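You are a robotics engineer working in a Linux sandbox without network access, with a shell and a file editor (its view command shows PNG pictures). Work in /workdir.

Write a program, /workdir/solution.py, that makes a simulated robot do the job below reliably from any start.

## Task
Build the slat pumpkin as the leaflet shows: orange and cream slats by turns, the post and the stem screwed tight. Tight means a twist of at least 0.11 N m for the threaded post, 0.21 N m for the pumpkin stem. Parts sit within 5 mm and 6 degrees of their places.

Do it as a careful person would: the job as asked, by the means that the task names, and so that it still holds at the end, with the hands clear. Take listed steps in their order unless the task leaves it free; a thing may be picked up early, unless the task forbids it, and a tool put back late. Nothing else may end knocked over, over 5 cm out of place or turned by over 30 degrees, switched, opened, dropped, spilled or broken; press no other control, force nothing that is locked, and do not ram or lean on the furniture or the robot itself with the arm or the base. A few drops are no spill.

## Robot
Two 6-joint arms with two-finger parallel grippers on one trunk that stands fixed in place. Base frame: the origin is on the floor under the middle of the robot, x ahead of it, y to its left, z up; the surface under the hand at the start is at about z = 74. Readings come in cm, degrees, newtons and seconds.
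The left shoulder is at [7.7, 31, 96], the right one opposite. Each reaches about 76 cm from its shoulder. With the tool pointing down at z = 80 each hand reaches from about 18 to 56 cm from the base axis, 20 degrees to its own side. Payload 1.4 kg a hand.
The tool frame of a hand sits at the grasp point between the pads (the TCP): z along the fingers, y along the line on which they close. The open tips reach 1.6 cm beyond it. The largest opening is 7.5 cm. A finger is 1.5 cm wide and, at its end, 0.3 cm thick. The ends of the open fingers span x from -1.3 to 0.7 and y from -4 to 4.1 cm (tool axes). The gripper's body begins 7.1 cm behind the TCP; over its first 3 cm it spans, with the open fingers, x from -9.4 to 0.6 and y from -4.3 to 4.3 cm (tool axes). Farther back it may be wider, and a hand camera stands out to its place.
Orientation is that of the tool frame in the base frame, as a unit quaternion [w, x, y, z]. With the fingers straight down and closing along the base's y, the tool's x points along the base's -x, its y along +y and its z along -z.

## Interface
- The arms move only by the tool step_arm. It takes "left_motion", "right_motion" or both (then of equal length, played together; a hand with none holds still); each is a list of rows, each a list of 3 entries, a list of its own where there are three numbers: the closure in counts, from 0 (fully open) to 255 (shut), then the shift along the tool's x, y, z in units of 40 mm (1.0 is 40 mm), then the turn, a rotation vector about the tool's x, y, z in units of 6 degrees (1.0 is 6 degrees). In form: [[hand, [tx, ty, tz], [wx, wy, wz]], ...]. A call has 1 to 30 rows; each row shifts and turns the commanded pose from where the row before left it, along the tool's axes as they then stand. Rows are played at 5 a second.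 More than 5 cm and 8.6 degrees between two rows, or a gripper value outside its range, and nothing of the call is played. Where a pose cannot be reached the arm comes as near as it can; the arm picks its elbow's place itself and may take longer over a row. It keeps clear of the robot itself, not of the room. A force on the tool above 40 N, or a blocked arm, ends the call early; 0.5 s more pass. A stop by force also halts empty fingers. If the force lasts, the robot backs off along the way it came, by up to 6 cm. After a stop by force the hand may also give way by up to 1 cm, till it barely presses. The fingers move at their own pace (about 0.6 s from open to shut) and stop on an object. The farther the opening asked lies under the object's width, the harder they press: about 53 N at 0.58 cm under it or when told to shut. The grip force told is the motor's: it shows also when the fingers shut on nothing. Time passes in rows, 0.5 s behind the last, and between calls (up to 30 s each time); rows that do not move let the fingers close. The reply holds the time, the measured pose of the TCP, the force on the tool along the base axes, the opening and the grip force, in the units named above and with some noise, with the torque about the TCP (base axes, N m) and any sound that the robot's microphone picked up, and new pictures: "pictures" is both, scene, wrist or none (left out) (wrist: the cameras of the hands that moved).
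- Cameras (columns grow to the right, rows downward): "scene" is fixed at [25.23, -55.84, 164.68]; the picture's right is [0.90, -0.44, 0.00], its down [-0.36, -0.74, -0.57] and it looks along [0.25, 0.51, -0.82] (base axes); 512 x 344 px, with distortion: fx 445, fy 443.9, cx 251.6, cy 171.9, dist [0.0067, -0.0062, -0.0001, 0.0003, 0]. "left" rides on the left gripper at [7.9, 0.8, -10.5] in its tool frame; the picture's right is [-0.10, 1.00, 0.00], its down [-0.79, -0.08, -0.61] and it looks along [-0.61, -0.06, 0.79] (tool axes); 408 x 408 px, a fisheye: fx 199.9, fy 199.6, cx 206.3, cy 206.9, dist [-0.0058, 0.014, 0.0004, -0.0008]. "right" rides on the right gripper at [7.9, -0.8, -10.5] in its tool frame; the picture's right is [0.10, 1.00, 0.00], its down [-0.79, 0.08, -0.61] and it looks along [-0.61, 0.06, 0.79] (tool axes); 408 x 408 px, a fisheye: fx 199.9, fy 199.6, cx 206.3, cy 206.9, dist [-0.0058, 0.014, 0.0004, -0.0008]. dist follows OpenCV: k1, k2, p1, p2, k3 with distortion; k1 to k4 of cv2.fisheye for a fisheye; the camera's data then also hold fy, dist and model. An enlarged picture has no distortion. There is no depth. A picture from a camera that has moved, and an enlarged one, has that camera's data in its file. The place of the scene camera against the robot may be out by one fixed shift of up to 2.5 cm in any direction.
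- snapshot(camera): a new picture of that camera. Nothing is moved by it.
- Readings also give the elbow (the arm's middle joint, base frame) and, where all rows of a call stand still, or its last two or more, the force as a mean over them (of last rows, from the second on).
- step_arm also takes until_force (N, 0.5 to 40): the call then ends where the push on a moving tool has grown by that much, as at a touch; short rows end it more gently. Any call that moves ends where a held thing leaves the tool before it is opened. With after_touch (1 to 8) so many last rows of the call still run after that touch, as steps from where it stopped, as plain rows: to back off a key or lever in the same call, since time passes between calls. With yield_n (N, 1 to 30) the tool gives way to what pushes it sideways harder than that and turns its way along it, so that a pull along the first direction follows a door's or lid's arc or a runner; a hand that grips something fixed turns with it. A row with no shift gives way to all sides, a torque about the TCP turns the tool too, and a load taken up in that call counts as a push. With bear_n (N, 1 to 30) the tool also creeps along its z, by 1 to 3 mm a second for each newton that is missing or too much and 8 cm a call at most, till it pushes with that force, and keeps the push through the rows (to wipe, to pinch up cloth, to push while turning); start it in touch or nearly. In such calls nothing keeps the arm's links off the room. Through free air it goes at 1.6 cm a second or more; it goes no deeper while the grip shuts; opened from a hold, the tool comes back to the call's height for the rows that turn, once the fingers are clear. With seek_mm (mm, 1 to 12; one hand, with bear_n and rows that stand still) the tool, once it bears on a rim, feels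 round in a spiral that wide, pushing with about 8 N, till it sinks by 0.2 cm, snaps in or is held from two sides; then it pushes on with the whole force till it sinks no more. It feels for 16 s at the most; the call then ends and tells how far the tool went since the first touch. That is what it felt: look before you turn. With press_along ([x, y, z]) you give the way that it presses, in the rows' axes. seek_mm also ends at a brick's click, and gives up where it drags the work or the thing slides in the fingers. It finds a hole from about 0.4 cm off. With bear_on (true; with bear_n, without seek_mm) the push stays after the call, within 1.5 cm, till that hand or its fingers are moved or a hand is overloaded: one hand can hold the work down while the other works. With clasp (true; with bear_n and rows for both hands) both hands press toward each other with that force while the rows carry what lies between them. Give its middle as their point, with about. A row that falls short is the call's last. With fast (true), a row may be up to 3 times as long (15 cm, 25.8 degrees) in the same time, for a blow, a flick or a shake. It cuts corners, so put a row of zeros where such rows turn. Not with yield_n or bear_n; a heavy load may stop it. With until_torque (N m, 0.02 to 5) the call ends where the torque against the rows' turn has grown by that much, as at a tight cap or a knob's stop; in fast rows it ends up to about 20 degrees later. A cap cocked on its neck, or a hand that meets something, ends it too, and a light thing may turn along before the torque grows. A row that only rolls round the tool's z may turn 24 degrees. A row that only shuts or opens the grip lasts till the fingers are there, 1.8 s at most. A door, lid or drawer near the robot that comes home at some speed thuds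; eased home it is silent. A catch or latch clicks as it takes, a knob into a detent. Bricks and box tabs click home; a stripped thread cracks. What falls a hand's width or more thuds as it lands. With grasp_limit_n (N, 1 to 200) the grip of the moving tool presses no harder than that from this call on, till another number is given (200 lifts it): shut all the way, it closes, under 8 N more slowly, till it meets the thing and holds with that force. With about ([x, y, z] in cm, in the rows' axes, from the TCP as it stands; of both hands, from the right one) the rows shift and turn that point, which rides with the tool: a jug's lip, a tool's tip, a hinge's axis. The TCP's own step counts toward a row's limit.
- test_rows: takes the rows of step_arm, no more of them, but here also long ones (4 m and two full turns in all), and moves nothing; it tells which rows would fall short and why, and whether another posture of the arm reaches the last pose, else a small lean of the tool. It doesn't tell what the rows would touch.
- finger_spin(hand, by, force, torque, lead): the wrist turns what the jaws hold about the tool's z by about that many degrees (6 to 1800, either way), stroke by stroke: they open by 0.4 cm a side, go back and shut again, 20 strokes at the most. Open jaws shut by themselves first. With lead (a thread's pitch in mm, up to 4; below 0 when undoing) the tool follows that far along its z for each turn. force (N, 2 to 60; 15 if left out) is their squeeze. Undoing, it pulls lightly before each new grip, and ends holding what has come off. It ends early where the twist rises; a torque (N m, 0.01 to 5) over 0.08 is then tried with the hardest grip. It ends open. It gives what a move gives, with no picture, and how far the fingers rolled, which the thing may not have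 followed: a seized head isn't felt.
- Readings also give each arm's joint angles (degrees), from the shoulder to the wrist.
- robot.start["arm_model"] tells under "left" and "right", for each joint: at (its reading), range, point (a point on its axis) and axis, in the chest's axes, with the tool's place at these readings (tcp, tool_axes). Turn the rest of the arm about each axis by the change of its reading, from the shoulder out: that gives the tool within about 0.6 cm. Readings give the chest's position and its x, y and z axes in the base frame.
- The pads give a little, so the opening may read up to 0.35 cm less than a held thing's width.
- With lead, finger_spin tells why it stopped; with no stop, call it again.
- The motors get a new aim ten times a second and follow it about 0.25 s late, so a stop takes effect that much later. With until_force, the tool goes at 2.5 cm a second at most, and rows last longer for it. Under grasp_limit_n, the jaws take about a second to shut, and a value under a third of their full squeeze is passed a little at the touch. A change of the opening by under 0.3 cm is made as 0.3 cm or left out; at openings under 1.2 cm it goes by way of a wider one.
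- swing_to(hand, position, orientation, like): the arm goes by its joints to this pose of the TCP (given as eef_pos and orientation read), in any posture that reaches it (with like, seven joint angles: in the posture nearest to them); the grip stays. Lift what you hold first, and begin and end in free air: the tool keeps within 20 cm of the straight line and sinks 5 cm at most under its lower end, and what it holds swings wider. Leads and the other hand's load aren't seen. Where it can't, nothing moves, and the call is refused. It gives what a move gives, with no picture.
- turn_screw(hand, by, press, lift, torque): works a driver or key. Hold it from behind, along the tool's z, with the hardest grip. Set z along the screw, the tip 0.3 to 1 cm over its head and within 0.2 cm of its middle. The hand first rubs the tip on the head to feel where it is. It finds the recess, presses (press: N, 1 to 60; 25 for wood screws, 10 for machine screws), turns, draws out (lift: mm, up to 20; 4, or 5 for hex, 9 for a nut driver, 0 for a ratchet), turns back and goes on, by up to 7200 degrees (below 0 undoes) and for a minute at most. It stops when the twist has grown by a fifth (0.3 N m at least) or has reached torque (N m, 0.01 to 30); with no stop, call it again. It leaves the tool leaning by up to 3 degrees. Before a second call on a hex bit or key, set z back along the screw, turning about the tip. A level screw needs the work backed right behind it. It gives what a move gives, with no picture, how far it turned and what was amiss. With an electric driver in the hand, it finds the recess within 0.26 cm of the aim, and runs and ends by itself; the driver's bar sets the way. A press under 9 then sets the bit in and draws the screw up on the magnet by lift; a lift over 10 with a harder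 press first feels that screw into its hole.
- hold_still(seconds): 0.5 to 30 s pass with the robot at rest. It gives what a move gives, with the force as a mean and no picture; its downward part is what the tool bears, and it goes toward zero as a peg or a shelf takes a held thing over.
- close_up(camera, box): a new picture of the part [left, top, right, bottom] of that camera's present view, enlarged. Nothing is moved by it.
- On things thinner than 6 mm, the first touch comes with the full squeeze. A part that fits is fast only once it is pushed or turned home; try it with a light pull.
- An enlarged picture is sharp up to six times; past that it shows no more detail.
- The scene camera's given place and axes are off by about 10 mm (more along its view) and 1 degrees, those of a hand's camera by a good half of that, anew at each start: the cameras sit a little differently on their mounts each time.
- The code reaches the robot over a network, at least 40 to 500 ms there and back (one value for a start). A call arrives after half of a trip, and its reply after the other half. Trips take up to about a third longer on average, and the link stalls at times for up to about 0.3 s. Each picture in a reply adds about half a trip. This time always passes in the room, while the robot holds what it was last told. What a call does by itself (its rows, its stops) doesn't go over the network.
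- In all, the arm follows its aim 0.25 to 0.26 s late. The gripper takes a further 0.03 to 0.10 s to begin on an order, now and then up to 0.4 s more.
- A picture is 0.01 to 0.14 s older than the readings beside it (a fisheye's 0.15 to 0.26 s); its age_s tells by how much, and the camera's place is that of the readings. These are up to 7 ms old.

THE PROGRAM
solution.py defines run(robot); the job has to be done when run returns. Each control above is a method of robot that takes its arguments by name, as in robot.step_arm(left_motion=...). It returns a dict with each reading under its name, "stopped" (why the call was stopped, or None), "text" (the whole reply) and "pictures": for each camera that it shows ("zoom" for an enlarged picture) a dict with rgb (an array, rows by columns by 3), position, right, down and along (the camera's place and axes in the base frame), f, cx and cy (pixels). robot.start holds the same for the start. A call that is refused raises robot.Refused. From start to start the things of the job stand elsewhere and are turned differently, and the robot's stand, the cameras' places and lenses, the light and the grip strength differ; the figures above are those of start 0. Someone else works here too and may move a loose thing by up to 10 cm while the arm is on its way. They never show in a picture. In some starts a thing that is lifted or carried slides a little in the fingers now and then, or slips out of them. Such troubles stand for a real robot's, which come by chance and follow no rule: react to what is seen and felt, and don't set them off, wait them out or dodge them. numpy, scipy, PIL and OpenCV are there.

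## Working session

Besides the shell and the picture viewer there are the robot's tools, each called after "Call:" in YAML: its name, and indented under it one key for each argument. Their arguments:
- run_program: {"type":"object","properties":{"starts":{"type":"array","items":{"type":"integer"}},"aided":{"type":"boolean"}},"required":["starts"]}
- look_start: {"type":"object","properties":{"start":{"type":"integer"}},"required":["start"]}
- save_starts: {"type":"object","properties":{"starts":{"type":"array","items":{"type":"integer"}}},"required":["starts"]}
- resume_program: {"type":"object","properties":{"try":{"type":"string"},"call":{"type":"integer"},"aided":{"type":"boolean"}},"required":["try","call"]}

Start 0 reads:
time: 0.0
left_eef_pos: [26.73, 45.3, 96.14]
left_orientation: [-0.009, -0.003, 1.0, 0.003]
left_force: [0.5, 0.1, 0.1]
left_moment: [0.03, 0.0, 0.03]
left_width: 7.5
left_finger_force: 0.0
left_joint angles: [-31.0, 5.7, 0.0, 103.0, 72.0, 90.8, -30.7]
left_elbow: [9.99, 32.4, 122.3]
right_eef_pos: [25.78, -47.4, 96.18]
right_orientation: [0.0, 0.003, 1.0, 0.002]
right_force: [0.8, 0.9, 0.1]
right_moment: [0.02, 0.01, 0.02]
right_width: 7.5
right_finger_force: 0.0
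right_joint angles: [-35.8, 5.9, 0.0, 102.5, 71.7, 89.8, -35.5]
right_elbow: [9.79, -32.79, 122.3]
chest position: [-0.01, -0.01, 96.0]
chest axes: [[1.0, -0.0002, 0.0], [0.0002, 1.0, 0.0], [0.0, 0.0, 1.0]]
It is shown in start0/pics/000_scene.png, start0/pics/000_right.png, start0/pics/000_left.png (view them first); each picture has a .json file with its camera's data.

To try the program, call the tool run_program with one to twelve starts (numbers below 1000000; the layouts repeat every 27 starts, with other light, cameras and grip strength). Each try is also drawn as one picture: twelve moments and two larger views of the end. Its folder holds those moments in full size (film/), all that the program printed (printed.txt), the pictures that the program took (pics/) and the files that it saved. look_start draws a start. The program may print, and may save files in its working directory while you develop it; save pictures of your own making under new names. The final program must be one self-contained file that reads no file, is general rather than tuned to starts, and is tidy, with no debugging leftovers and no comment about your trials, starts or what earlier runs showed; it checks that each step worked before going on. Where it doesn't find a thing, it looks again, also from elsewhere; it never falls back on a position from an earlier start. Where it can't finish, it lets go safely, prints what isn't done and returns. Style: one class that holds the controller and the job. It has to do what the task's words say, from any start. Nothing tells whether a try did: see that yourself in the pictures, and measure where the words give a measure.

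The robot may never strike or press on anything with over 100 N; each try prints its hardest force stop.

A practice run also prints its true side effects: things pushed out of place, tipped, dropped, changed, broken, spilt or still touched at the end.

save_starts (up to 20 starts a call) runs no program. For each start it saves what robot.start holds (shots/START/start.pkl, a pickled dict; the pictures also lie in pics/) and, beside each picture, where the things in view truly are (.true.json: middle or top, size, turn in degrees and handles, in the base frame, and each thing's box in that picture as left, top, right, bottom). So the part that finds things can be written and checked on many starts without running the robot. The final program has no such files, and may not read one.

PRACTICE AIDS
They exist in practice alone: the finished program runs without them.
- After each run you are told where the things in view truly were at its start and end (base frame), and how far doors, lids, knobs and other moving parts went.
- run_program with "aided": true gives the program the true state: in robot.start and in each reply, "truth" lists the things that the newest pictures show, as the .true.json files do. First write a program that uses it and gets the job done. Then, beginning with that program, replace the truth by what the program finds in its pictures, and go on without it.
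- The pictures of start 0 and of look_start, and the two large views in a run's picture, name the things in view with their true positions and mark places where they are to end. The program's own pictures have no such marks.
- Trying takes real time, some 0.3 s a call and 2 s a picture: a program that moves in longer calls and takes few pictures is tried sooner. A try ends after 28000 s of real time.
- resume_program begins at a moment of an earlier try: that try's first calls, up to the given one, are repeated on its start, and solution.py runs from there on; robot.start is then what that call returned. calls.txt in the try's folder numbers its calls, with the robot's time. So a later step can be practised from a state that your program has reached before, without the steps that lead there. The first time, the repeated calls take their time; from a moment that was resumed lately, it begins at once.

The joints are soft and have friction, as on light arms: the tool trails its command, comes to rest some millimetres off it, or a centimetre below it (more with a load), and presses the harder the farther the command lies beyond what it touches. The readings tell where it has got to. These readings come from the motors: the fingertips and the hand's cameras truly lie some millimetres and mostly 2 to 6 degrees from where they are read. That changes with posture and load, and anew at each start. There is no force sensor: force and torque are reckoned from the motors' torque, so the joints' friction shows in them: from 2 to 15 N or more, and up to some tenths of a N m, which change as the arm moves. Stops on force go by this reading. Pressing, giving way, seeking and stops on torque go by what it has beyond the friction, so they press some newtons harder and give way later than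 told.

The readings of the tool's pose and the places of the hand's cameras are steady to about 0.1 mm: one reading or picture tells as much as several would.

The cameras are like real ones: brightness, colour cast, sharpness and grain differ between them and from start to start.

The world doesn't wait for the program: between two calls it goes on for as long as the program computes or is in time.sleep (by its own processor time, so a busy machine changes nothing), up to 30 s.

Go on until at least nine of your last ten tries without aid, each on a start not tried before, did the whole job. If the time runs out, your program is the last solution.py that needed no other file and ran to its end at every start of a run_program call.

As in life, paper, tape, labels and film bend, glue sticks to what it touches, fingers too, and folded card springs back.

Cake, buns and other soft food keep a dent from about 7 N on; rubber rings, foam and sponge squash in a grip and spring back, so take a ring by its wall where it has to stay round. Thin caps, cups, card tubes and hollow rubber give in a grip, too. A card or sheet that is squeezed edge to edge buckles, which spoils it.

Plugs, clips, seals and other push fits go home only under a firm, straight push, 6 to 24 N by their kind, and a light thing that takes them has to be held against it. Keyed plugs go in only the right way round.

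```bash
cd /workdir; ls -laR . | head -50; nproc; free -g; python3 -V; pip list 2>/dev/null
```

```text
.:
total 16
drwxr-xr-x  4 agent agent 4096 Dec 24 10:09 .
drwxr-xr-x 22 root  root  4096 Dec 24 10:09 ..
drwxr-xr-x  2 agent agent 4096 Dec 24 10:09 pics
drwxr-xr-x  3 agent agent 4096 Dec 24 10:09 start0

./pics:
total 8
drwxr-xr-x 2 agent agent 4096 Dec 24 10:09 .
drwxr-xr-x 4 agent agent 4096 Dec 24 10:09 ..

./start0:
total 12
drwxr-xr-x 3 agent agent 4096 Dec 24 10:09 .
drwxr-xr-x 4 agent agent 4096 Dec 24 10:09 ..
drwxr-xr-x 2 agent agent 4096 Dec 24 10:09 pics

./start0/pics:
total 768
drwxr-xr-x 2 agent agent   4096 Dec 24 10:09 .
drwxr-xr-x 3 agent agent   4096 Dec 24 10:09 ..
-rw-r--r-- 1 agent agent    272 Jan  1  1970 000_left.json
-rw-r--r-- 1 agent agent 245901 Jan  1  1970 000_left.png
-rw-r--r-- 1 agent agent    272 Jan  1  1970 000_right.json
-rw-r--r-- 1 agent agent 214060 Jan  1  1970 000_right.png
-rw-r--r-- 1 agent agent    275 Jan  1  1970 000_scene.json
-rw-r--r-- 1 agent agent 295592 Jan  1  1970 000_scene.png
2
               total        used        free      shared  buff/cache   available
Mem:               3           0           3           0           0           3
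Swap:              0           0           0
Python 3.13.15
```

View /workdir/start0/pics/000_scene.png

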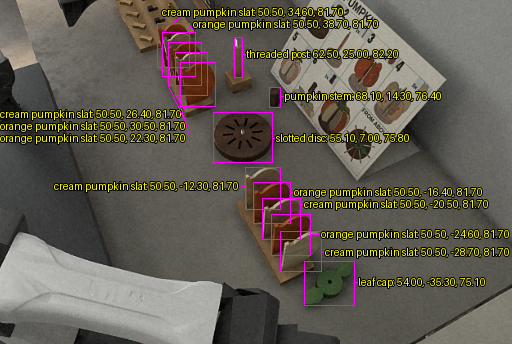

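View /workdir/start0/pics/000_right.png

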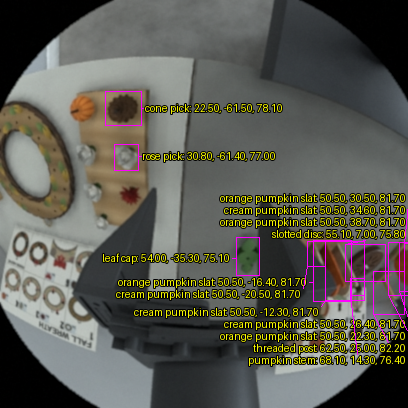

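View /workdir/start0/pics/000_left.png

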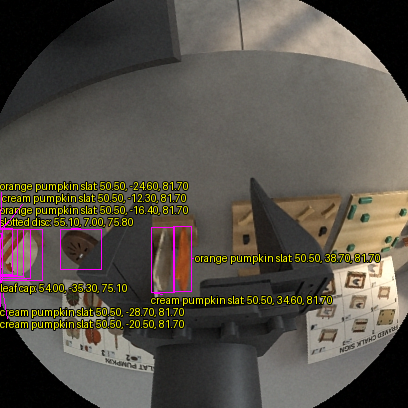

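Call:
save_starts:
  starts: [0,1,2,3,4,5,6,7,8,9,10,11,12,13,14,15,16,17,18,19]

```text
shots/0: start.pkl, pics/000_scene.true.json, pics/000_right.true.json, pics/000_left.true.json
shots/1: start.pkl, pics/000_scene.true.json, pics/000_right.true.json, pics/000_left.true.json
shots/2: start.pkl, pics/000_scene.true.json, pics/000_right.true.json, pics/000_left.true.json
shots/3: start.pkl, pics/000_scene.true.json, pics/000_right.true.json, pics/000_left.true.json
shots/4: start.pkl, pics/000_scene.true.json, pics/000_right.true.json, pics/000_left.true.json
shots/5: start.pkl, pics/000_scene.true.json, pics/000_right.true.json, pics/000_left.true.json
shots/6: start.pkl, pics/000_scene.true.json, pics/000_right.true.json, pics/000_left.true.json
shots/7: start.pkl, pics/000_scene.true.json, pics/000_right.true.json, pics/000_left.true.json
shots/8: start.pkl, pics/000_scene.true.json, pics/000_right.true.json, pics/000_left.true.json
shots/9: start.pkl, pics/000_scene.true.json, pics/000_right.true.json, pics/000_left.true.json
shots/10: start.pkl, pics/000_scene.true.json, pics/000_right.true.json, pics/000_left.true.json
shots/11: start.pkl, pics/000_scene.true.json, pics/000_right.true.json, pics/000_left.true.json
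shots/12: start.pkl, pics/000_scene.true.json, pics/000_right.true.json, pics/000_left.true.json
shots/13: start.pkl, pics/000_scene.true.json, pics/000_right.true.json, pics/000_left.true.json
shots/14: start.pkl, pics/000_scene.true.json, pics/000_right.true.json, pics/000_left.true.json
shots/15: start.pkl, pics/000_scene.true.json, pics/000_right.true.json, pics/000_left.true.json
shots/16: start.pkl, pics/000_scene.true.json, pics/000_right.true.json, pics/000_left.true.json
shots/17: start.pkl, pics/000_scene.true.json, pics/000_right.true.json, pics/000_left.true.json
shots/18: start.pkl, pics/000_scene.true.json, pics/000_right.true.json, pics/000_left.true.json
shots/19: start.pkl, pics/000_scene.true.json, pics/000_right.true.json, pics/000_left.true.json
```

```bash
cd /workdir; cat start0/pics/*.json; python3 -c "
import numpy, scipy, cv2, PIL; print(numpy.__version__, scipy.__version__, cv2.__version__, PIL.__version__)"; python3 -c "import matplotlib" ; which gcc g++ cc
```

```text
{"position": [19.07, 46.03, 106.72], "right": [0.0937, 0.9956, 0.0046], "down": [0.7984, -0.078, 0.5971], "along": [0.5948, -0.0522, -0.8022], "f": 199.9, "cx": 206.3, "cy": 206.9, "fy": 199.6, "dist": [-0.0058, 0.014, 0.0004, -0.0008], "model": "fisheye", "age_s": 0.183}{"position": [17.86, -48.19, 106.66], "right": [-0.0912, 0.9958, 0.0048], "down": [0.7882, 0.0693, 0.6114], "along": [0.6085, 0.0595, -0.7913], "f": 199.9, "cx": 206.3, "cy": 206.9, "fy": 199.6, "dist": [-0.0058, 0.014, 0.0004, -0.0008], "model": "fisheye", "age_s": 0.23}{"position": [25.23, -55.84, 164.68], "right": [0.897, -0.4421, 0.0], "down": [-0.3636, -0.7377, -0.5688], "along": [0.2515, 0.5102, -0.8225], "f": 445.0, "cx": 251.6, "cy": 171.9, "fy": 443.9, "dist": [0.0067, -0.0062, -0.0001, 0.0003, 0], "model":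 "radial", "age_s": 0.083}2.3.5 1.16.1 4.12.0 12.3.0Traceback (most recent call last):
  File "<string>", line 1, in <module>
    import matplotlib
ModuleNotFoundError: No module named 'matplotlib'
which: no gcc in (/usr/local/sbin:/usr/local/bin:/usr/sbin:/usr/bin:/sbin:/bin)
which: no g++ in (/usr/local/sbin:/usr/local/bin:/usr/sbin:/usr/bin:/sbin:/bin)
which: no cc in (/usr/local/sbin:/usr/local/bin:/usr/sbin:/usr/bin:/sbin:/bin)
```

Call:
save_starts:
  starts: [20,21,22,23,24,25,26,27,28,29]

```text
shots/20: start.pkl, pics/000_scene.true.json, pics/000_right.true.json, pics/000_left.true.json
shots/21: start.pkl, pics/000_scene.true.json, pics/000_right.true.json, pics/000_left.true.json
shots/22: start.pkl, pics/000_scene.true.json, pics/000_right.true.json, pics/000_left.true.json
shots/23: start.pkl, pics/000_scene.true.json, pics/000_right.true.json, pics/000_left.true.json
shots/24: start.pkl, pics/000_scene.true.json, pics/000_right.true.json, pics/000_left.true.json
shots/25: start.pkl, pics/000_scene.true.json, pics/000_right.true.json, pics/000_left.true.json
shots/26: start.pkl, pics/000_scene.true.json, pics/000_right.true.json, pics/000_left.true.json
shots/27: start.pkl, pics/000_scene.true.json, pics/000_right.true.json, pics/000_left.true.json
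shots/28: start.pkl, pics/000_scene.true.json, pics/000_right.true.json, pics/000_left.true.json
shots/29: start.pkl, pics/000_scene.true.json, pics/000_right.true.json, pics/000_left.true.json
```

```bash
cd /workdir; ls -R shots/0; python3 -c "
import pickle, json
s=pickle.load(open('shots/0/start.pkl','rb'))
for k,v in s.items():
    if k=='pictures':
        for c,p in v.items(): print(c,{a:(b if a!='rgb' else b.shape) for a,b in p.items()})
    else: print(k, repr(v))
"; cat shots/0/pics/000_scene.true.json
```

```text
shots/0:
pics
start.pkl

shots/0/pics:
000_left.json
000_left.png
000_left.true.json
000_right.json
000_right.png
000_right.true.json
000_scene.json
000_scene.png
000_scene.true.json
stopped None
text 'time: 0.0\nleft_eef_pos: [26.73, 45.3, 96.14]\nleft_orientation: [-0.009, -0.003, 1.0, 0.003]\nleft_force: [0.5, 0.1, 0.1]\nleft_moment: [0.03, 0.0, 0.03]\nleft_width: 7.5\nleft_finger_force: 0.0\nleft_joint angles: [-31.0, 5.7, 0.0, 103.0, 72.0, 90.8, -30.7]\nleft_elbow: [9.99, 32.4, 122.3]\nright_eef_pos: [25.78, -47.4, 96.18]\nright_orientation: [0.0, 0.003, 1.0, 0.002]\nright_force: [0.8, 0.9, 0.1]\nright_moment: [0.02, 0.01, 0.02]\nright_width: 7.5\nright_finger_force: 0.0\nright_joint angles: [-35.8, 5.9, 0.0, 102.5, 71.7, 89.8, -35.5]\nright_elbow: [9.79, -32.79, 122.3]\nchest position: [-0.01, -0.01, 96.0]\nchest axes: [[1.0, -0.0002, 0.0], [0.0002, 1.0, 0.0], [0.0, 0.0, 1.0]]'
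time 0.0
left_eef_pos [26.73, 45.3, 96.14]
left_orientation [-0.009, -0.003, 1.0, 0.003]
left_force [0.5, 0.1, 0.1]
left_moment [0.03, 0.0, 0.03]
left_width 7.5
left_finger_force 0.0
left_joint angles [-31.0, 5.7, 0.0, 103.0, 72.0, 90.8, -30.7]
left_elbow [9.99, 32.4, 122.3]
right_eef_pos [25.78, -47.4, 96.18]
right_orientation [0.0, 0.003, 1.0, 0.002]
right_force [0.8, 0.9, 0.1]
right_moment [0.02, 0.01, 0.02]
right_width 7.5
right_finger_force 0.0
right_joint angles [-35.8, 5.9, 0.0, 102.5, 71.7, 89.8, -35.5]
right_elbow [9.79, -32.79, 122.3]
chest position [-0.01, -0.01, 96.0]
chest axes [[1.0, -0.0002, 0.0], [0.0002, 1.0, 0.0], [0.0, 0.0, 1.0]]
scene {'position': array([ 25.23, -55.84, 164.68]), 'right': array([ 0.897 , -0.4421,  0.    ]), 'down': array([-0.3636, -0.7377, -0.5688]), 'along': array([ 0.2515,  0.5102, -0.8225]), 'f': 445.0, 'cx': 251.6, 'cy': 171.9, 'fy': 443.9, 'dist': array([ 0.0067, -0.0062, -0.0001,  0.0003,  0.    ]), 'model': 'radial', 'age_s': 0.083, 'rgb': (344, 512, 3)}
right {'position': array([ 17.86, -48.19, 106.66]), 'right': array([-0.0912,  0.9958,  0.0048]), 'down': array([0.7882, 0.0693, 0.6114]), 'along': array([ 0.6085,  0.0595, -0.7913]), 'f': 199.9, 'cx': 206.3, 'cy': 206.9, 'fy': 199.6, 'dist': array([-0.0058,  0.014 ,  0.0004, -0.0008]), 'model': 'fisheye', 'age_s': 0.23, 'rgb': (408, 408, 3)}
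left {'position': array([ 19.07,  46.03, 106.72]), 'right': array([0.0937, 0.9956, 0.0046]), 'down': array([ 0.7984, -0.078 ,  0.5971]), 'along': array([ 0.5948, -0.0522, -0.8022]), 'f': 199.9, 'cx': 206.3, 'cy': 206.9, 'fy': 199.6, 'dist': array([-0.0058,  0.014 ,  0.0004, -0.0008]), 'model': 'fisheye', 'age_s': 0.183, 'rgb': (408, 408, 3)}
arm_model {'left': {'at': [-30.95, 5.67, 0.0, 103.04, 72.0, 90.79, -30.69], 'range': [[-148.0, 173.0], [-88.0, 118.0], [0.0, 0.0], [2.0, 175.0], [-88.0, 88.0], [2.0, 178.0], [-118.0, 118.0]], 'point': [[6.0, 30.0, -4.09], [7.72, 31.03, 0.0], [7.72, 31.03, 0.0], [9.95, 32.37, 26.27], [31.51, 45.29, 24.09], [34.81, 47.28, 16.64], [31.36, 45.27, 13.16]], 'axis': [[0.0, 0.0, -1.0], [-0.5143, 0.8576, 0.0], [0.0, 0.0, 0.0], [-0.5143, 0.8576, 0.0], [-0.5143, 0.8576, 0.0], [0.8575, 0.5143, -0.0125], [0.0178, -0.0054, 0.9998]], 'slides': [False, False, False, False, False, False, False], 'tcp': [26.73, 45.32, 0.14], 'tool_axes': [[-0.9998, -0.0046, 0.0178], [-0.0045, 1.0, 0.0055], [-0.0178, 0.0054, -0.9998]]}, 'right': {'at': [-35.85, 5.91, 0.0, 102.52, 71.71, 89.85, -35.51], 'range': [[-148.0, 173.0], [-88.0, 118.0], [0.0, 0.0], [2.0, 175.0], [-88.0, 88.0], [2.0, 178.0], [-118.0, 118.0]], 'point': [[6.0, -30.0, -4.09], [7.62, -31.17, 0.0], [7.62, -31.17, 0.0], [9.83, -32.76, 26.26], [30.2, -47.49, 24.21], [33.39, -49.79, 16.8], [30.19, -47.46, 13.28]], 'axis': [[0.0, 0.0, 1.0], [0.5857, 0.8106, 0.0], [0.0, 0.0, 0.0], [0.5857, 0.8106, 0.0], [0.5857, 0.8106, 0.0], [-0.8106, 0.5857, 0.0024], [-0.0004, 0.0036, -1.0]], 'slides': [False, False, False, False, False, False, False], 'tcp': [25.78, -47.39, 0.18], 'tool_axes': [[-1.0, 0.006, 0.0004], [0.006, 1.0, 0.0036], [-0.0004, 0.0036, -1.0]]}}
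{"time_s": 0.0, "things": [{"name": "slotted disc", "centre": [55.1, 7.0, 75.8], "size": [14.8, 14.8, 3.6], "yaw": -20.0, "tilt": 0, "foot_top_z": [74.0, 77.6], "box": [213, 112, 272, 162]}, {"name": "orange pumpkin slat", "centre": [50.5, 38.7, 81.7], "size": [8.2, 0.6, 14.1], "yaw": 0.0, "tilt": 0, "foot_top_z": [74.7, 88.8], "box": [157, 23, 189, 67]}, {"name": "cream pumpkin slat", "centre": [50.5, 34.6, 81.7], "size": [8.2, 0.6, 14.1], "yaw": 0.0, "tilt": 0, "foot_top_z": [74.7, 88.8], "box": [162, 32, 195, 76]}, {"name": "orange pumpkin slat", "centre": [50.5, -16.4, 81.7], "size": [8.2, 0.6, 14.1], "yaw": 0.0, "tilt": 0, "foot_top_z": [74.7, 88.8], "box": [253, 182, 290, 223]}, {"name": "cream pumpkin slat", "centre": [50.5, 26.4, 81.7], "size": [8.2, 0.6, 14.1], "yaw": 0.0, "tilt": 0, "foot_top_z": [74.7, 88.8], "box": [175, 52, 207, 95]}, {"name": "orange pumpkin slat", "centre": [50.5, 30.5, 81.7], "size": [8.2, 0.6, 14.1], "yaw": 0.0, "tilt": 0, "foot_top_z": [74.7, 88.8], "box": [168, 42, 201, 85]}, {"name": "cream pumpkin slat", "centre": [50.5, -12.3, 81.7], "size": [8.2, 0.6, 14.1], "yaw": 0.0, "tilt": 0, "foot_top_z": [74.7, 88.8], "box": [245, 167, 280, 209]}, {"name": "orange pumpkin slat", "centre": [50.5, 22.3, 81.7], "size": [8.2, 0.6, 14.1], "yaw": 0.0, "tilt": 0, "foot_top_z": [74.7, 88.8], "box": [180, 62, 215, 106]}, {"name": "cream pumpkin slat", "centre": [50.5, -28.7, 81.7], "size": [8.2, 0.6, 14.1], "yaw": 0.0, "tilt": 0, "foot_top_z": [74.7, 88.8], "box": [280, 231, 321, 271]}, {"name": "orange pumpkin slat", "centre": [50.5, -24.6, 81.7], "size": [8.2, 0.6, 14.1], "yaw": 0.0, "tilt": 0, "foot_top_z": [74.7, 88.8], "box": [271, 214, 310, 255]}, {"name": "cream pumpkin slat", "centre": [50.5, -20.5, 81.7], "size": [8.2, 0.6, 14.1], "yaw": 0.0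, "tilt": 0, "foot_top_z": [74.7, 88.8], "box": [262, 198, 300, 239]}, {"name": "leaf cap", "centre": [54.0, -35.3, 75.1], "size": [14.2, 5.4, 2.2], "yaw": -166.0, "tilt": 0, "foot_top_z": [74.0, 76.2], "box": [304, 261, 354, 305]}, {"name": "threaded post", "centre": [62.5, 25.0, 82.2], "size": [1.9, 1.9, 15.3], "yaw": -90.0, "tilt": 0, "foot_top_z": [74.6, 89.9], "box": [234, 37, 242, 77]}, {"name": "pumpkin stem", "centre": [68.1, 14.3, 76.4], "size": [3.0, 3.0, 4.8], "yaw": -114.0, "tilt": 0, "foot_top_z": [74.0, 78.8], "box": [269, 87, 280, 107]}, {"name": "cone pick", "centre": [22.5, -61.5, 78.1], "size": [4.4, 4.4, 7.1], "yaw": -90.0, "tilt": 0, "foot_top_z": [74.6, 81.7]}, {"name": "rose pick", "centre": [30.8, -61.4, 77.0], "size": [4.0, 4.4, 4.8], "yaw": -90.0, "tilt": 0, "foot_top_z": [74.6, 79.4]}]}
```

```bash
cd /workdir; cat > mont.py <<'E'
import sys, numpy as np
from PIL import Image, ImageDraw
def mont(files, out, cols=4, scale=1.0, labels=None):
    ims=[Image.open(f).convert('RGB') if isinstance(f,str) else Image.fromarray(f) for f in files]
    ims=[i.resize((int(i.width*scale),int(i.height*scale)),Image.LANCZOS) for i in ims]
    w=max(i.width for i in ims);h=max(i.height for i in ims)
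    rows=(len(ims)+cols-1)//cols
    M=Image.new('RGB',(w*cols,h*rows))
    for k,i in enumerate(ims):
        d=ImageDraw.Draw(i); l=labels[k] if labels else (files[k][-28:] if isinstance(files[k],str) else str(k))
        d.text((2,2),l,fill=(255,255,0))
        M.paste(i,((k%cols)*w,(k//cols)*h))
    M.save(out)
if __name__=='__main__':
    mont(sys.argv[4:],sys.argv[1],int(sys.argv[2]),float(sys.argv[3]))
E
python3 mont.py m1.png 3 1 shots/{0..11}/pics/000_scene.png; python3 mont.py m2.png 3 1 shots/{12..26}/pics/000_scene.png
python3 -c "
import json,pickle
for s in range(30):
    t=json.load(open(f'shots/{s}/pics/000_scene.true.json'))['things']
    st=pickle.load(open(f'shots/{s}/start.pkl','rb'))
    print('==',s, st['left_eef_pos'],st['right_eef_pos'],st['pictures']['scene']['position'],st['pictures']['scene']['along'], st['pictures']['scene']['f'], st['chest position'])
    for x in sorted(t,key=lambda x:(x['name'].split()[-1],x['centre'][1])):
        if 'slat' in x['name']: print(x['name'][0],x['centre'][:2],x['yaw'],end='; ')
        elif any(k in x['name'] for k in ['disc','cap','threaded','stem']): print('\n   ',x['name'],x['centre'],x['size'],x['yaw'],end='')
    print()
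"
```

```text
== 0 [26.73, 45.3, 96.14] [25.78, -47.4, 96.18] [ 25.23 -55.84 164.68] [ 0.2515  0.5102 -0.8225] 445.0 [-0.01, -0.01, 96.0]

    leaf cap [54.0, -35.3, 75.1] [14.2, 5.4, 2.2] -166.0
    slotted disc [55.1, 7.0, 75.8] [14.8, 14.8, 3.6] -20.0
    threaded post [62.5, 25.0, 82.2] [1.9, 1.9, 15.3] -90.0c [50.5, -28.7] 0.0; o [50.5, -24.6] 0.0; c [50.5, -20.5] 0.0; o [50.5, -16.4] 0.0; c [50.5, -12.3] 0.0; o [50.5, 22.3] 0.0; c [50.5, 26.4] 0.0; o [50.5, 30.5] 0.0; c [50.5, 34.6] 0.0; o [50.5, 38.7] 0.0; 
    pumpkin stem [68.1, 14.3, 76.4] [3.0, 3.0, 4.8] -114.0
== 1 [28.48, 43.3, 98.98] [32.06, -23.25, 96.31] [  6.79 -62.17 183.36] [ 0.3116  0.5149 -0.7986] 466.4 [0.02, 0.01, 96.01]

    leaf cap [63.7, -14.1, 75.1] [14.2, 5.4, 2.2] -9.0
    slotted disc [57.4, 0.0, 75.8] [14.8, 14.8, 3.6] 2.0
    threaded post [62.5, 20.0, 82.2] [1.9, 1.9, 15.3] -90.0c [50.5, -33.7] 0.0; o [50.5, -29.6] 0.0; c [50.5, -25.5] 0.0; o [50.5, -21.4] 0.0; c [50.5, -17.3] 0.0; o [50.5, 17.3] 0.0; c [50.5, 21.4] 0.0; o [50.5, 25.5] 0.0; c [50.5, 29.6] 0.0; o [50.5, 33.7] 0.0; 
    pumpkin stem [69.3, 2.8, 76.4] [3.0, 3.0, 4.8] -97.0
== 2 [26.92, 45.85, 96.09] [34.12, -19.93, 96.35] [ 25.21  57.83 157.7 ] [ 0.2611 -0.5991 -0.7569] 388.1 [0.02, 0.01, 96.01]

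    leaf cap [64.0, -19.6, 75.1] [14.2, 5.4, 2.2] 155.0
    slotted disc [50.6, 9.3, 75.8] [14.8, 14.8, 3.6] -134.0
    threaded post [62.5, 25.0, 82.2] [1.9, 1.9, 15.3] -90.0c [50.5, -28.7] 0.0; o [50.5, -24.6] 0.0; c [50.5, -20.5] 0.0; o [50.5, -16.4] 0.0; c [50.5, -12.3] 0.0; o [50.5, 22.3] 0.0; c [50.5, 26.4] 0.0; o [50.5, 30.5] 0.0; c [50.5, 34.6] 0.0; o [50.5, 38.7] 0.0; 
    pumpkin stem [65.7, 10.0, 76.4] [3.0, 3.0, 4.8] -102.0
== 3 [29.3, 41.16, 96.02] [30.47, -25.35, 96.32] [ 21.72  42.17 162.68] [ 0.2761 -0.5398 -0.7952] 392.8 [-0.02, 0.01, 96.01]

    leaf cap [63.0, -24.6, 75.1] [14.2, 5.4, 2.2] -63.0
    slotted disc [49.1, -3.8, 75.8] [14.8, 14.8, 3.6] -23.0
    threaded post [62.5, 15.0, 82.2] [1.9, 1.9, 15.3] -90.0c [50.5, -38.7] 0.0; o [50.5, -34.6] 0.0; c [50.5, -30.5] 0.0; o [50.5, -26.4] 0.0; c [50.5, -22.3] 0.0; o [50.5, 12.3] 0.0; c [50.5, 16.4] 0.0; o [50.5, 20.5] 0.0; c [50.5, 24.6] 0.0; o [50.5, 28.7] 0.0; 
    pumpkin stem [65.1, -13.3, 76.4] [3.0, 3.0, 4.8] -94.0
== 4 [28.44, 42.4, 96.17] [23.1, -49.62, 101.35] [ 27.7    2.99 182.97] [ 0.1955  0.004  -0.9807] 448.1 [0.01, 0.0, 95.99]

    leaf cap [64.6, -24.9, 75.1] [14.2, 5.4, 2.2] 135.0
    slotted disc [44.0, -2.5, 75.8] [14.8, 14.8, 3.6] 158.0
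    threaded post [62.5, 20.0, 82.2] [1.9, 1.9, 15.3] -90.0c [50.5, -33.7] 0.0; o [50.5, -29.6] 0.0; c [50.5, -25.5] 0.0; o [50.5, -21.4] 0.0; c [50.5, -17.3] 0.0; o [50.5, 17.3] 0.0; c [50.5, 21.4] 0.0; o [50.5, 25.5] 0.0; c [50.5, 29.6] 0.0; o [50.5, 33.7] 0.0; 
    pumpkin stem [66.7, 9.6, 76.4] [3.0, 3.0, 4.8] -9.0
== 5 [26.79, 45.64, 96.15] [25.67, -47.37, 96.63] [ 17.72 -63.31 155.71] [ 0.3598  0.6453 -0.6739] 466.4 [-0.0, 0.0, 96.01]

    leaf cap [64.0, -18.7, 75.1] [14.2, 5.4, 2.2] 155.0
    slotted disc [54.6, 7.6, 75.8] [14.8, 14.8, 3.6] 110.0
    threaded post [62.5, 25.0, 82.2] [1.9, 1.9, 15.3] -90.0c [50.5, -28.7] 0.0; o [50.5, -24.6] 0.0; c [50.5, -20.5] 0.0; o [50.5, -16.4] 0.0; c [50.5, -12.3] 0.0; o [50.5, 22.3] 0.0; c [50.5, 26.4] 0.0; o [50.5, 30.5] 0.0; c [50.5, 34.6] 0.0; o [50.5, 38.7] 0.0; 
    pumpkin stem [67.8, 15.1, 76.4] [3.0, 3.0, 4.8] -90.0
== 6 [29.17, 41.65, 96.27] [30.01, -25.73, 101.39] [  8.49  40.33 169.43] [ 0.3577 -0.4734 -0.8049] 466.4 [-0.01, 0.0, 96.0]

    leaf cap [72.0, -34.8, 75.1] [14.2, 5.4, 2.2] 134.0
    slotted disc [43.0, 1.2, 75.8] [14.8, 14.8, 3.6] -70.0
    threaded post [62.5, 15.0, 82.2] [1.9, 1.9, 15.3] -90.0c [50.5, -38.7] 0.0; o [50.5, -34.6] 0.0; c [50.5, -30.5] 0.0; o [50.5, -26.4] 0.0; c [50.5, -22.3] 0.0; o [50.5, 12.3] 0.0; c [50.5, 16.4] 0.0; o [50.5, 20.5] 0.0; c [50.5, 24.6] 0.0; o [50.5, 28.7] 0.0; 
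    pumpkin stem [64.7, -4.6, 76.4] [3.0, 3.0, 4.8] 166.0
== 7 [27.35, 44.87, 98.86] [25.26, -47.6, 98.59] [ 28.81  62.58 157.55] [ 0.2152 -0.636  -0.7411] 393.1 [-0.0, 0.0, 96.0]

    leaf cap [48.9, -39.4, 75.1] [14.2, 5.4, 2.2] 0.0
    slotted disc [48.0, 3.5, 75.8] [14.8, 14.8, 3.6] 101.0
    threaded post [62.5, 25.0, 82.2] [1.9, 1.9, 15.3] -90.0c [50.5, -28.7] 0.0; o [50.5, -24.6] 0.0; c [50.5, -20.5] 0.0; o [50.5, -16.4] 0.0; c [50.5, -12.3] 0.0; o [50.5, 22.3] 0.0; c [50.5, 26.4] 0.0; o [50.5, 30.5] 0.0; c [50.5, 34.6] 0.0; o [50.5, 38.7] 0.0; 
    pumpkin stem [56.1, 17.5, 76.4] [3.0, 3.0, 4.8] 84.0
== 8 [26.6, 45.93, 96.12] [25.67, -46.53, 96.21] [  4.75 -43.01 160.92] [ 0.3638  0.4157 -0.8336] 347.0 [0.0, 0.01, 96.01]

    leaf cap [66.8, -24.7, 75.1] [14.2, 5.4, 2.2] 96.0
    slotted disc [42.5, 11.7, 75.8] [14.8, 14.8, 3.6] -76.0
    threaded post [62.5, 25.0, 82.2] [1.9, 1.9, 15.3] -90.0c [50.5, -28.7] 0.0; o [50.5, -24.6] 0.0; c [50.5, -20.5] 0.0; o [50.5, -16.4] 0.0; c [50.5, -12.3] 0.0; o [50.5, 22.3] 0.0; c [50.5, 26.4] 0.0; o [50.5, 30.5] 0.0; c [50.5, 34.6] 0.0; o [50.5, 38.7] 0.0; 
    pumpkin stem [57.3, -1.2, 76.4] [3.0, 3.0, 4.8] -130.0
== 9 [28.82, 41.99, 96.15] [22.76, -50.23, 98.9] [ 18.07 -98.41 174.66] [ 0.2645  0.6979 -0.6656] 466.4 [0.01, 0.01, 96.01]

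    leaf cap [56.9, -4.8, 75.1] [14.2, 5.4, 2.2] 92.0
    slotted disc [42.0, -5.7, 75.8] [14.8, 14.8, 3.6] -83.0
    threaded post [62.5, 20.0, 82.2] [1.9, 1.9, 15.3] -90.0c [50.5, -33.7] 0.0; o [50.5, -29.6] 0.0; c [50.5, -25.5] 0.0; o [50.5, -21.4] 0.0; c [50.5, -17.3] 0.0; o [50.5, 17.3] 0.0; c [50.5, 21.4] 0.0; o [50.5, 25.5] 0.0; c [50.5, 29.6] 0.0; o [50.5, 33.7] 0.0; 
    pumpkin stem [50.7, 8.2, 76.4] [3.0, 3.0, 4.8] -65.0
== 10 [28.14, 43.07, 98.21] [23.42, -48.75, 101.83] [ 14.55 -97.76 173.01] [ 0.2954  0.6628 -0.6881] 466.4 [0.01, -0.01, 96.0]

    leaf cap [64.4, -15.5, 75.1] [14.2, 5.4, 2.2] -34.0
    slotted disc [43.2, 3.3, 75.8] [14.8, 14.8, 3.6] 175.0
    threaded post [62.5, 20.0, 82.2] [1.9, 1.9, 15.3] -90.0c [50.5, -33.7] 0.0; o [50.5, -29.6] 0.0; c [50.5, -25.5] 0.0; o [50.5, -21.4] 0.0; c [50.5, -17.3] 0.0; o [50.5, 17.3] 0.0; c [50.5, 21.4] 0.0; o [50.5, 25.5] 0.0; c [50.5, 29.6] 0.0; o [50.5, 33.7] 0.0; 
    pumpkin stem [56.8, 12.2, 76.4] [3.0, 3.0, 4.8] 107.0
== 11 [27.21, 45.62, 96.22] [25.39, -47.19, 99.67] [ 24.53   2.67 183.11] [ 0.2251 -0.1243 -0.9664] 427.7 [0.01, 0.01, 96.0]

    leaf cap [63.1, -25.8, 75.1] [14.2, 5.4, 2.2] -96.0
    slotted disc [52.4, 6.2, 75.8] [14.8, 14.8, 3.6] 12.0
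    threaded post [62.5, 25.0, 82.2] [1.9, 1.9, 15.3] -90.0c [50.5, -28.7] 0.0; o [50.5, -24.6] 0.0; c [50.5, -20.5] 0.0; o [50.5, -16.4] 0.0; c [50.5, -12.3] 0.0; o [50.5, 22.3] 0.0; c [50.5, 26.4] 0.0; o [50.5, 30.5] 0.0; c [50.5, 34.6] 0.0; o [50.5, 38.7] 0.0; 
    pumpkin stem [67.9, 17.3, 76.4] [3.0, 3.0, 4.8] -155.0
== 12 [26.68, 45.3, 100.18] [25.84, -47.35, 96.16] [-18.99 -82.84 223.08] [ 0.3269  0.4771 -0.8158] 466.4 [-0.0, -0.01, 96.0]

    leaf cap [63.2, -3.1, 75.1] [14.2, 5.4, 2.2] 117.0
    slotted disc [46.5, 8.1, 75.8] [14.8, 14.8, 3.6] -18.0
    threaded post [62.5, 25.0, 82.2] [1.9, 1.9, 15.3] -90.0c [50.5, -28.7] 0.0; o [50.5, -24.6] 0.0; c [50.5, -20.5] 0.0; o [50.5, -16.4] 0.0; c [50.5, -12.3] 0.0; o [50.5, 22.3] 0.0; c [50.5, 26.4] 0.0; o [50.5, 30.5] 0.0; c [50.5, 34.6] 0.0; o [50.5, 38.7] 0.0; 
    pumpkin stem [63.3, 14.4, 76.4] [3.0, 3.0, 4.8] 31.0
== 13 [29.42, 41.03, 95.96] [21.91, -50.98, 100.12] [ 28.9   48.03 168.19] [ 0.1963 -0.5477 -0.8133] 388.7 [-0.0, -0.02, 96.0]

    leaf cap [67.6, -6.2, 75.1] [14.2, 5.4, 2.2] -89.0
    slotted disc [50.9, -5.5, 75.8] [14.8, 14.8, 3.6] -77.0
    threaded post [62.5, 15.0, 82.2] [1.9, 1.9, 15.3] -90.0c [50.5, -38.7] 0.0; o [50.5, -34.6] 0.0; c [50.5, -30.5] 0.0; o [50.5, -26.4] 0.0; c [50.5, -22.3] 0.0; o [50.5, 12.3] 0.0; c [50.5, 16.4] 0.0; o [50.5, 20.5] 0.0; c [50.5, 24.6] 0.0; o [50.5, 28.7] 0.0; 
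    pumpkin stem [65.1, 4.7, 76.4] [3.0, 3.0, 4.8] -45.0
== 14 [28.24, 43.17, 99.24] [24.06, -48.92, 101.84] [ 25.61  22.3  180.12] [ 0.2217 -0.2698 -0.9371] 436.9 [0.01, 0.01, 96.0]

    leaf cap [64.9, -25.2, 75.1] [14.2, 5.4, 2.2] -125.0
    slotted disc [47.8, 2.8, 75.8] [14.8, 14.8, 3.6] 150.0
    threaded post [62.5, 20.0, 82.2] [1.9, 1.9, 15.3] -90.0c [50.5, -33.7] 0.0; o [50.5, -29.6] 0.0; c [50.5, -25.5] 0.0; o [50.5, -21.4] 0.0; c [50.5, -17.3] 0.0; o [50.5, 17.3] 0.0; c [50.5, 21.4] 0.0; o [50.5, 25.5] 0.0; c [50.5, 29.6] 0.0; o [50.5, 33.7] 0.0; 
    pumpkin stem [61.4, 3.0, 76.4] [3.0, 3.0, 4.8] 11.0
== 15 [29.52, 40.7, 95.86] [21.69, -51.09, 101.57] [ 16.15  -7.86 181.42] [ 0.3216  0.0055 -0.9469] 377.5 [0.0, 0.01, 95.99]

    leaf cap [63.6, -28.1, 75.1] [14.2, 5.4, 2.2] 55.0
    slotted disc [53.7, -7.7, 75.8] [14.8, 14.8, 3.6] 84.0
    threaded post [62.5, 15.0, 82.2] [1.9, 1.9, 15.3] -90.0c [50.5, -38.7] 0.0; o [50.5, -34.6] 0.0; c [50.5, -30.5] 0.0; o [50.5, -26.4] 0.0; c [50.5, -22.3] 0.0; o [50.5, 12.3] 0.0; c [50.5, 16.4] 0.0; o [50.5, 20.5] 0.0; c [50.5, 24.6] 0.0; o [50.5, 28.7] 0.0; 
    pumpkin stem [56.7, 5.4, 76.4] [3.0, 3.0, 4.8] 34.0
== 16 [27.31, 45.07, 100.43] [25.3, -47.52, 100.06] [  8.39 -47.65 163.12] [ 0.3531  0.5281 -0.7723] 466.4 [-0.02, -0.02, 96.0]

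    leaf cap [65.4, -4.0, 75.1] [14.2, 5.4, 2.2] -110.0
    slotted disc [51.2, 4.4, 75.8] [14.8, 14.8, 3.6] 180.0
    threaded post [62.5, 25.0, 82.2] [1.9, 1.9, 15.3] -90.0c [50.5, -28.7] 0.0; o [50.5, -24.6] 0.0; c [50.5, -20.5] 0.0; o [50.5, -16.4] 0.0; c [50.5, -12.3] 0.0; o [50.5, 22.3] 0.0; c [50.5, 26.4] 0.0; o [50.5, 30.5] 0.0; c [50.5, 34.6] 0.0; o [50.5, 38.7] 0.0; 
    pumpkin stem [57.5, 17.2, 76.4] [3.0, 3.0, 4.8] 177.0
== 17 [27.29, 45.03, 101.19] [25.05, -47.38, 96.16] [ 16.5  -58.41 158.04] [ 0.3139  0.4955 -0.8099] 343.1 [0.01, -0.0, 96.0]

    leaf cap [63.3, -22.3, 75.1] [14.2, 5.4, 2.2] 100.0
    slotted disc [55.1, 4.9, 75.8] [14.8, 14.8, 3.6] 91.0
    threaded post [62.5, 25.0, 82.2] [1.9, 1.9, 15.3] -90.0c [50.5, -28.7] 0.0; o [50.5, -24.6] 0.0; c [50.5, -20.5] 0.0; o [50.5, -16.4] 0.0; c [50.5, -12.3] 0.0; o [50.5, 22.3] 0.0; c [50.5, 26.4] 0.0; o [50.5, 30.5] 0.0; c [50.5, 34.6] 0.0; o [50.5, 38.7] 0.0; 
    pumpkin stem [55.9, 17.9, 76.4] [3.0, 3.0, 4.8] 76.0
== 18 [27.12, 44.76, 96.04] [25.17, -47.66, 96.23] [ 24.64 -61.68 157.74] [ 0.2329  0.6397 -0.7324] 466.4 [-0.0, -0.01, 96.0]

    leaf cap [63.8, -17.7, 75.1] [14.2, 5.4, 2.2] -46.0
    slotted disc [45.8, 3.8, 75.8] [14.8, 14.8, 3.6] 55.0
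    threaded post [62.5, 25.0, 82.2] [1.9, 1.9, 15.3] -90.0c [50.5, -28.7] 0.0; o [50.5, -24.6] 0.0; c [50.5, -20.5] 0.0; o [50.5, -16.4] 0.0; c [50.5, -12.3] 0.0; o [50.5, 22.3] 0.0; c [50.5, 26.4] 0.0; o [50.5, 30.5] 0.0; c [50.5, 34.6] 0.0; o [50.5, 38.7] 0.0; 
    pumpkin stem [63.1, 4.0, 76.4] [3.0, 3.0, 4.8] -26.0
== 19 [27.03, 45.08, 100.19] [25.46, -47.63, 101.53] [  4.02 -42.7  164.07] [ 0.3178  0.4128 -0.8536] 338.5 [-0.01, -0.01, 96.0]

    leaf cap [63.9, -8.2, 75.1] [14.2, 5.4, 2.2] -10.0
    slotted disc [47.9, 5.2, 75.8] [14.8, 14.8, 3.6] -93.0
    threaded post [62.5, 25.0, 82.2] [1.9, 1.9, 15.3] -90.0c [50.5, -28.7] 0.0; o [50.5, -24.6] 0.0; c [50.5, -20.5] 0.0; o [50.5, -16.4] 0.0; c [50.5, -12.3] 0.0; o [50.5, 22.3] 0.0; c [50.5, 26.4] 0.0; o [50.5, 30.5] 0.0; c [50.5, 34.6] 0.0; o [50.5, 38.7] 0.0; 
    pumpkin stem [68.3, 4.5, 76.4] [3.0, 3.0, 4.8] -168.0
== 20 [27.05, 44.83, 96.15] [25.12, -47.73, 101.78] [ 31.64  69.3  152.34] [ 0.1939 -0.6898 -0.6975] 382.6 [0.0, 0.02, 96.0]

    leaf cap [69.0, -24.7, 75.1] [14.2, 5.4, 2.2] 14.0
    slotted disc [49.7, 3.0, 75.8] [14.8, 14.8, 3.6] -65.0
    threaded post [62.5, 25.0, 82.2] [1.9, 1.9, 15.3] -90.0c [50.5, -28.7] 0.0; o [50.5, -24.6] 0.0; c [50.5, -20.5] 0.0; o [50.5, -16.4] 0.0; c [50.5, -12.3] 0.0; o [50.5, 22.3] 0.0; c [50.5, 26.4] 0.0; o [50.5, 30.5] 0.0; c [50.5, 34.6] 0.0; o [50.5, 38.7] 0.0; 
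    pumpkin stem [66.1, 18.8, 76.4] [3.0, 3.0, 4.8] -159.0
== 21 [26.42, 46.15, 96.22] [26.31, -46.67, 99.72] [ 11.   -84.7  180.65] [ 0.2449  0.617  -0.7479] 466.4 [0.01, 0.01, 96.0]

    leaf cap [65.7, -19.3, 75.1] [14.2, 5.4, 2.2] 86.0
    slotted disc [41.8, 12.5, 75.8] [14.8, 14.8, 3.6] 95.0
    threaded post [62.5, 25.0, 82.2] [1.9, 1.9, 15.3] -90.0c [50.5, -28.7] 0.0; o [50.5, -24.6] 0.0; c [50.5, -20.5] 0.0; o [50.5, -16.4] 0.0; c [50.5, -12.3] 0.0; o [50.5, 22.3] 0.0; c [50.5, 26.4] 0.0; o [50.5, 30.5] 0.0; c [50.5, 34.6] 0.0; o [50.5, 38.7] 0.0; 
    pumpkin stem [58.7, 15.9, 76.4] [3.0, 3.0, 4.8] 67.0
== 22 [28.59, 43.02, 96.11] [34.78, -25.49, 96.29] [ 20.66  51.42 158.01] [ 0.2932 -0.5856 -0.7557] 445.1 [-0.01, -0.0, 96.0]

    leaf cap [64.0, -21.1, 75.1] [14.2, 5.4, 2.2] -164.0
    slotted disc [55.7, -1.5, 75.8] [14.8, 14.8, 3.6] -104.0
    threaded post [62.5, 20.0, 82.2] [1.9, 1.9, 15.3] -90.0c [50.5, -33.7] 0.0; o [50.5, -29.6] 0.0; c [50.5, -25.5] 0.0; o [50.5, -21.4] 0.0; c [50.5, -17.3] 0.0; o [50.5, 17.3] 0.0; c [50.5, 21.4] 0.0; o [50.5, 25.5] 0.0; c [50.5, 29.6] 0.0; o [50.5, 33.7] 0.0; 
    pumpkin stem [56.8, 12.2, 76.4] [3.0, 3.0, 4.8] -54.0
== 23 [27.37, 44.67, 96.14] [33.44, -21.08, 96.29] [  -1.03 -102.98  198.3 ] [ 0.3003  0.6558 -0.6927] 466.4 [-0.0, 0.01, 95.99]

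    leaf cap [62.5, -19.3, 75.1] [14.2, 5.4, 2.2] 118.0
    slotted disc [46.8, 2.6, 75.8] [14.8, 14.8, 3.6] 109.0
    threaded post [62.5, 25.0, 82.2] [1.9, 1.9, 15.3] -90.0c [50.5, -28.7] 0.0; o [50.5, -24.6] 0.0; c [50.5, -20.5] 0.0; o [50.5, -16.4] 0.0; c [50.5, -12.3] 0.0; o [50.5, 22.3] 0.0; c [50.5, 26.4] 0.0; o [50.5, 30.5] 0.0; c [50.5, 34.6] 0.0; o [50.5, 38.7] 0.0; 
    pumpkin stem [60.5, 11.7, 76.4] [3.0, 3.0, 4.8] -98.0
== 24 [27.07, 45.04, 96.16] [25.26, -47.22, 96.14] [ 20.19 -47.42 166.72] [ 0.2506  0.5015 -0.8281] 466.4 [0.0, -0.02, 95.99]

    leaf cap [60.4, -12.3, 75.1] [14.2, 5.4, 2.2] -85.0
    slotted disc [42.0, 5.8, 75.8] [14.8, 14.8, 3.6] -157.0
    threaded post [62.5, 25.0, 82.2] [1.9, 1.9, 15.3] -90.0c [50.5, -28.7] 0.0; o [50.5, -24.6] 0.0; c [50.5, -20.5] 0.0; o [50.5, -16.4] 0.0; c [50.5, -12.3] 0.0; o [50.5, 22.3] 0.0; c [50.5, 26.4] 0.0; o [50.5, 30.5] 0.0; c [50.5, 34.6] 0.0; o [50.5, 38.7] 0.0; 
    pumpkin stem [56.0, 0.9, 76.4] [3.0, 3.0, 4.8] 165.0
== 25 [29.64, 40.66, 95.94] [35.32, -30.2, 96.3] [ 18.53  47.77 157.14] [ 0.263  -0.5168 -0.8147] 315.3 [0.02, -0.0, 96.0]

    leaf cap [63.4, -26.9, 75.1] [14.2, 5.4, 2.2] 152.0
    slotted disc [59.1, -10.3, 75.8] [14.8, 14.8, 3.6] 95.0
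    threaded post [62.5, 15.0, 82.2] [1.9, 1.9, 15.3] -90.0c [50.5, -38.7] 0.0; o [50.5, -34.6] 0.0; c [50.5, -30.5] 0.0; o [50.5, -26.4] 0.0; c [50.5, -22.3] 0.0; o [50.5, 12.3] 0.0; c [50.5, 16.4] 0.0; o [50.5, 20.5] 0.0; c [50.5, 24.6] 0.0; o [50.5, 28.7] 0.0; 
    pumpkin stem [65.0, 1.9, 76.4] [3.0, 3.0, 4.8] -104.0
== 26 [27.52, 44.85, 98.99] [25.15, -47.52, 96.88] [2.8320e+01 1.1000e-01 1.8412e+02] [ 0.2002  0.0322 -0.9792] 466.4 [-0.01, -0.0, 95.99]

    leaf cap [65.9, -1.7, 75.1] [14.2, 5.4, 2.2] 93.0
    slotted disc [45.8, 3.0, 75.8] [14.8, 14.8, 3.6] -136.0
    threaded post [62.5, 25.0, 82.2] [1.9, 1.9, 15.3] -90.0c [50.5, -28.7] 0.0; o [50.5, -24.6] 0.0; c [50.5, -20.5] 0.0; o [50.5, -16.4] 0.0; c [50.5, -12.3] 0.0; o [50.5, 22.3] 0.0; c [50.5, 26.4] 0.0; o [50.5, 30.5] 0.0; c [50.5, 34.6] 0.0; o [50.5, 38.7] 0.0; 
    pumpkin stem [62.9, 14.9, 76.4] [3.0, 3.0, 4.8] -73.0
== 27 [26.86, 45.31, 99.53] [25.82, -47.26, 99.34] [ 17.37 -49.75 166.29] [ 0.2925  0.3815 -0.8769] 334.2 [-0.02, -0.01, 95.98]

    leaf cap [54.0, -35.3, 75.1] [14.2, 5.4, 2.2] -166.0
    slotted disc [55.1, 7.0, 75.8] [14.8, 14.8, 3.6] -20.0
    threaded post [62.5, 25.0, 82.2] [1.9, 1.9, 15.3] -90.0c [50.5, -28.7] 0.0; o [50.5, -24.6] 0.0; c [50.5, -20.5] 0.0; o [50.5, -16.4] 0.0; c [50.5, -12.3] 0.0; o [50.5, 22.3] 0.0; c [50.5, 26.4] 0.0; o [50.5, 30.5] 0.0; c [50.5, 34.6] 0.0; o [50.5, 38.7] 0.0; 
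    pumpkin stem [68.1, 14.3, 76.4] [3.0, 3.0, 4.8] -114.0
== 28 [28.15, 43.09, 95.92] [23.86, -49.02, 102.17] [ 17.12  90.61 175.65] [ 0.2373 -0.6897 -0.6841] 466.4 [-0.01, 0.01, 96.01]

    leaf cap [63.7, -14.1, 75.1] [14.2, 5.4, 2.2] -9.0
    slotted disc [57.4, 0.0, 75.8] [14.8, 14.8, 3.6] 2.0
    threaded post [62.5, 20.0, 82.2] [1.9, 1.9, 15.3] -90.0c [50.5, -33.7] 0.0; o [50.5, -29.6] 0.0; c [50.5, -25.5] 0.0; o [50.5, -21.4] 0.0; c [50.5, -17.3] 0.0; o [50.5, 17.3] 0.0; c [50.5, 21.4] 0.0; o [50.5, 25.5] 0.0; c [50.5, 29.6] 0.0; o [50.5, 33.7] 0.0; 
    pumpkin stem [69.3, 2.8, 76.4] [3.0, 3.0, 4.8] -97.0
== 29 [26.86, 45.81, 100.86] [25.69, -46.83, 96.15] [ 30.92  69.92 151.5 ] [ 0.2013 -0.6966 -0.6886] 385.0 [0.03, -0.03, 95.98]

    leaf cap [64.0, -19.6, 75.1] [14.2, 5.4, 2.2] 155.0
    slotted disc [50.6, 9.3, 75.8] [14.8, 14.8, 3.6] -134.0
    threaded post [62.5, 25.0, 82.2] [1.9, 1.9, 15.3] -90.0c [50.5, -28.7] 0.0; o [50.5, -24.6] 0.0; c [50.5, -20.5] 0.0; o [50.5, -16.4] 0.0; c [50.5, -12.3] 0.0; o [50.5, 22.3] 0.0; c [50.5, 26.4] 0.0; o [50.5, 30.5] 0.0; c [50.5, 34.6] 0.0; o [50.5, 38.7] 0.0; 
    pumpkin stem [65.7, 10.0, 76.4] [3.0, 3.0, 4.8] -102.0
```

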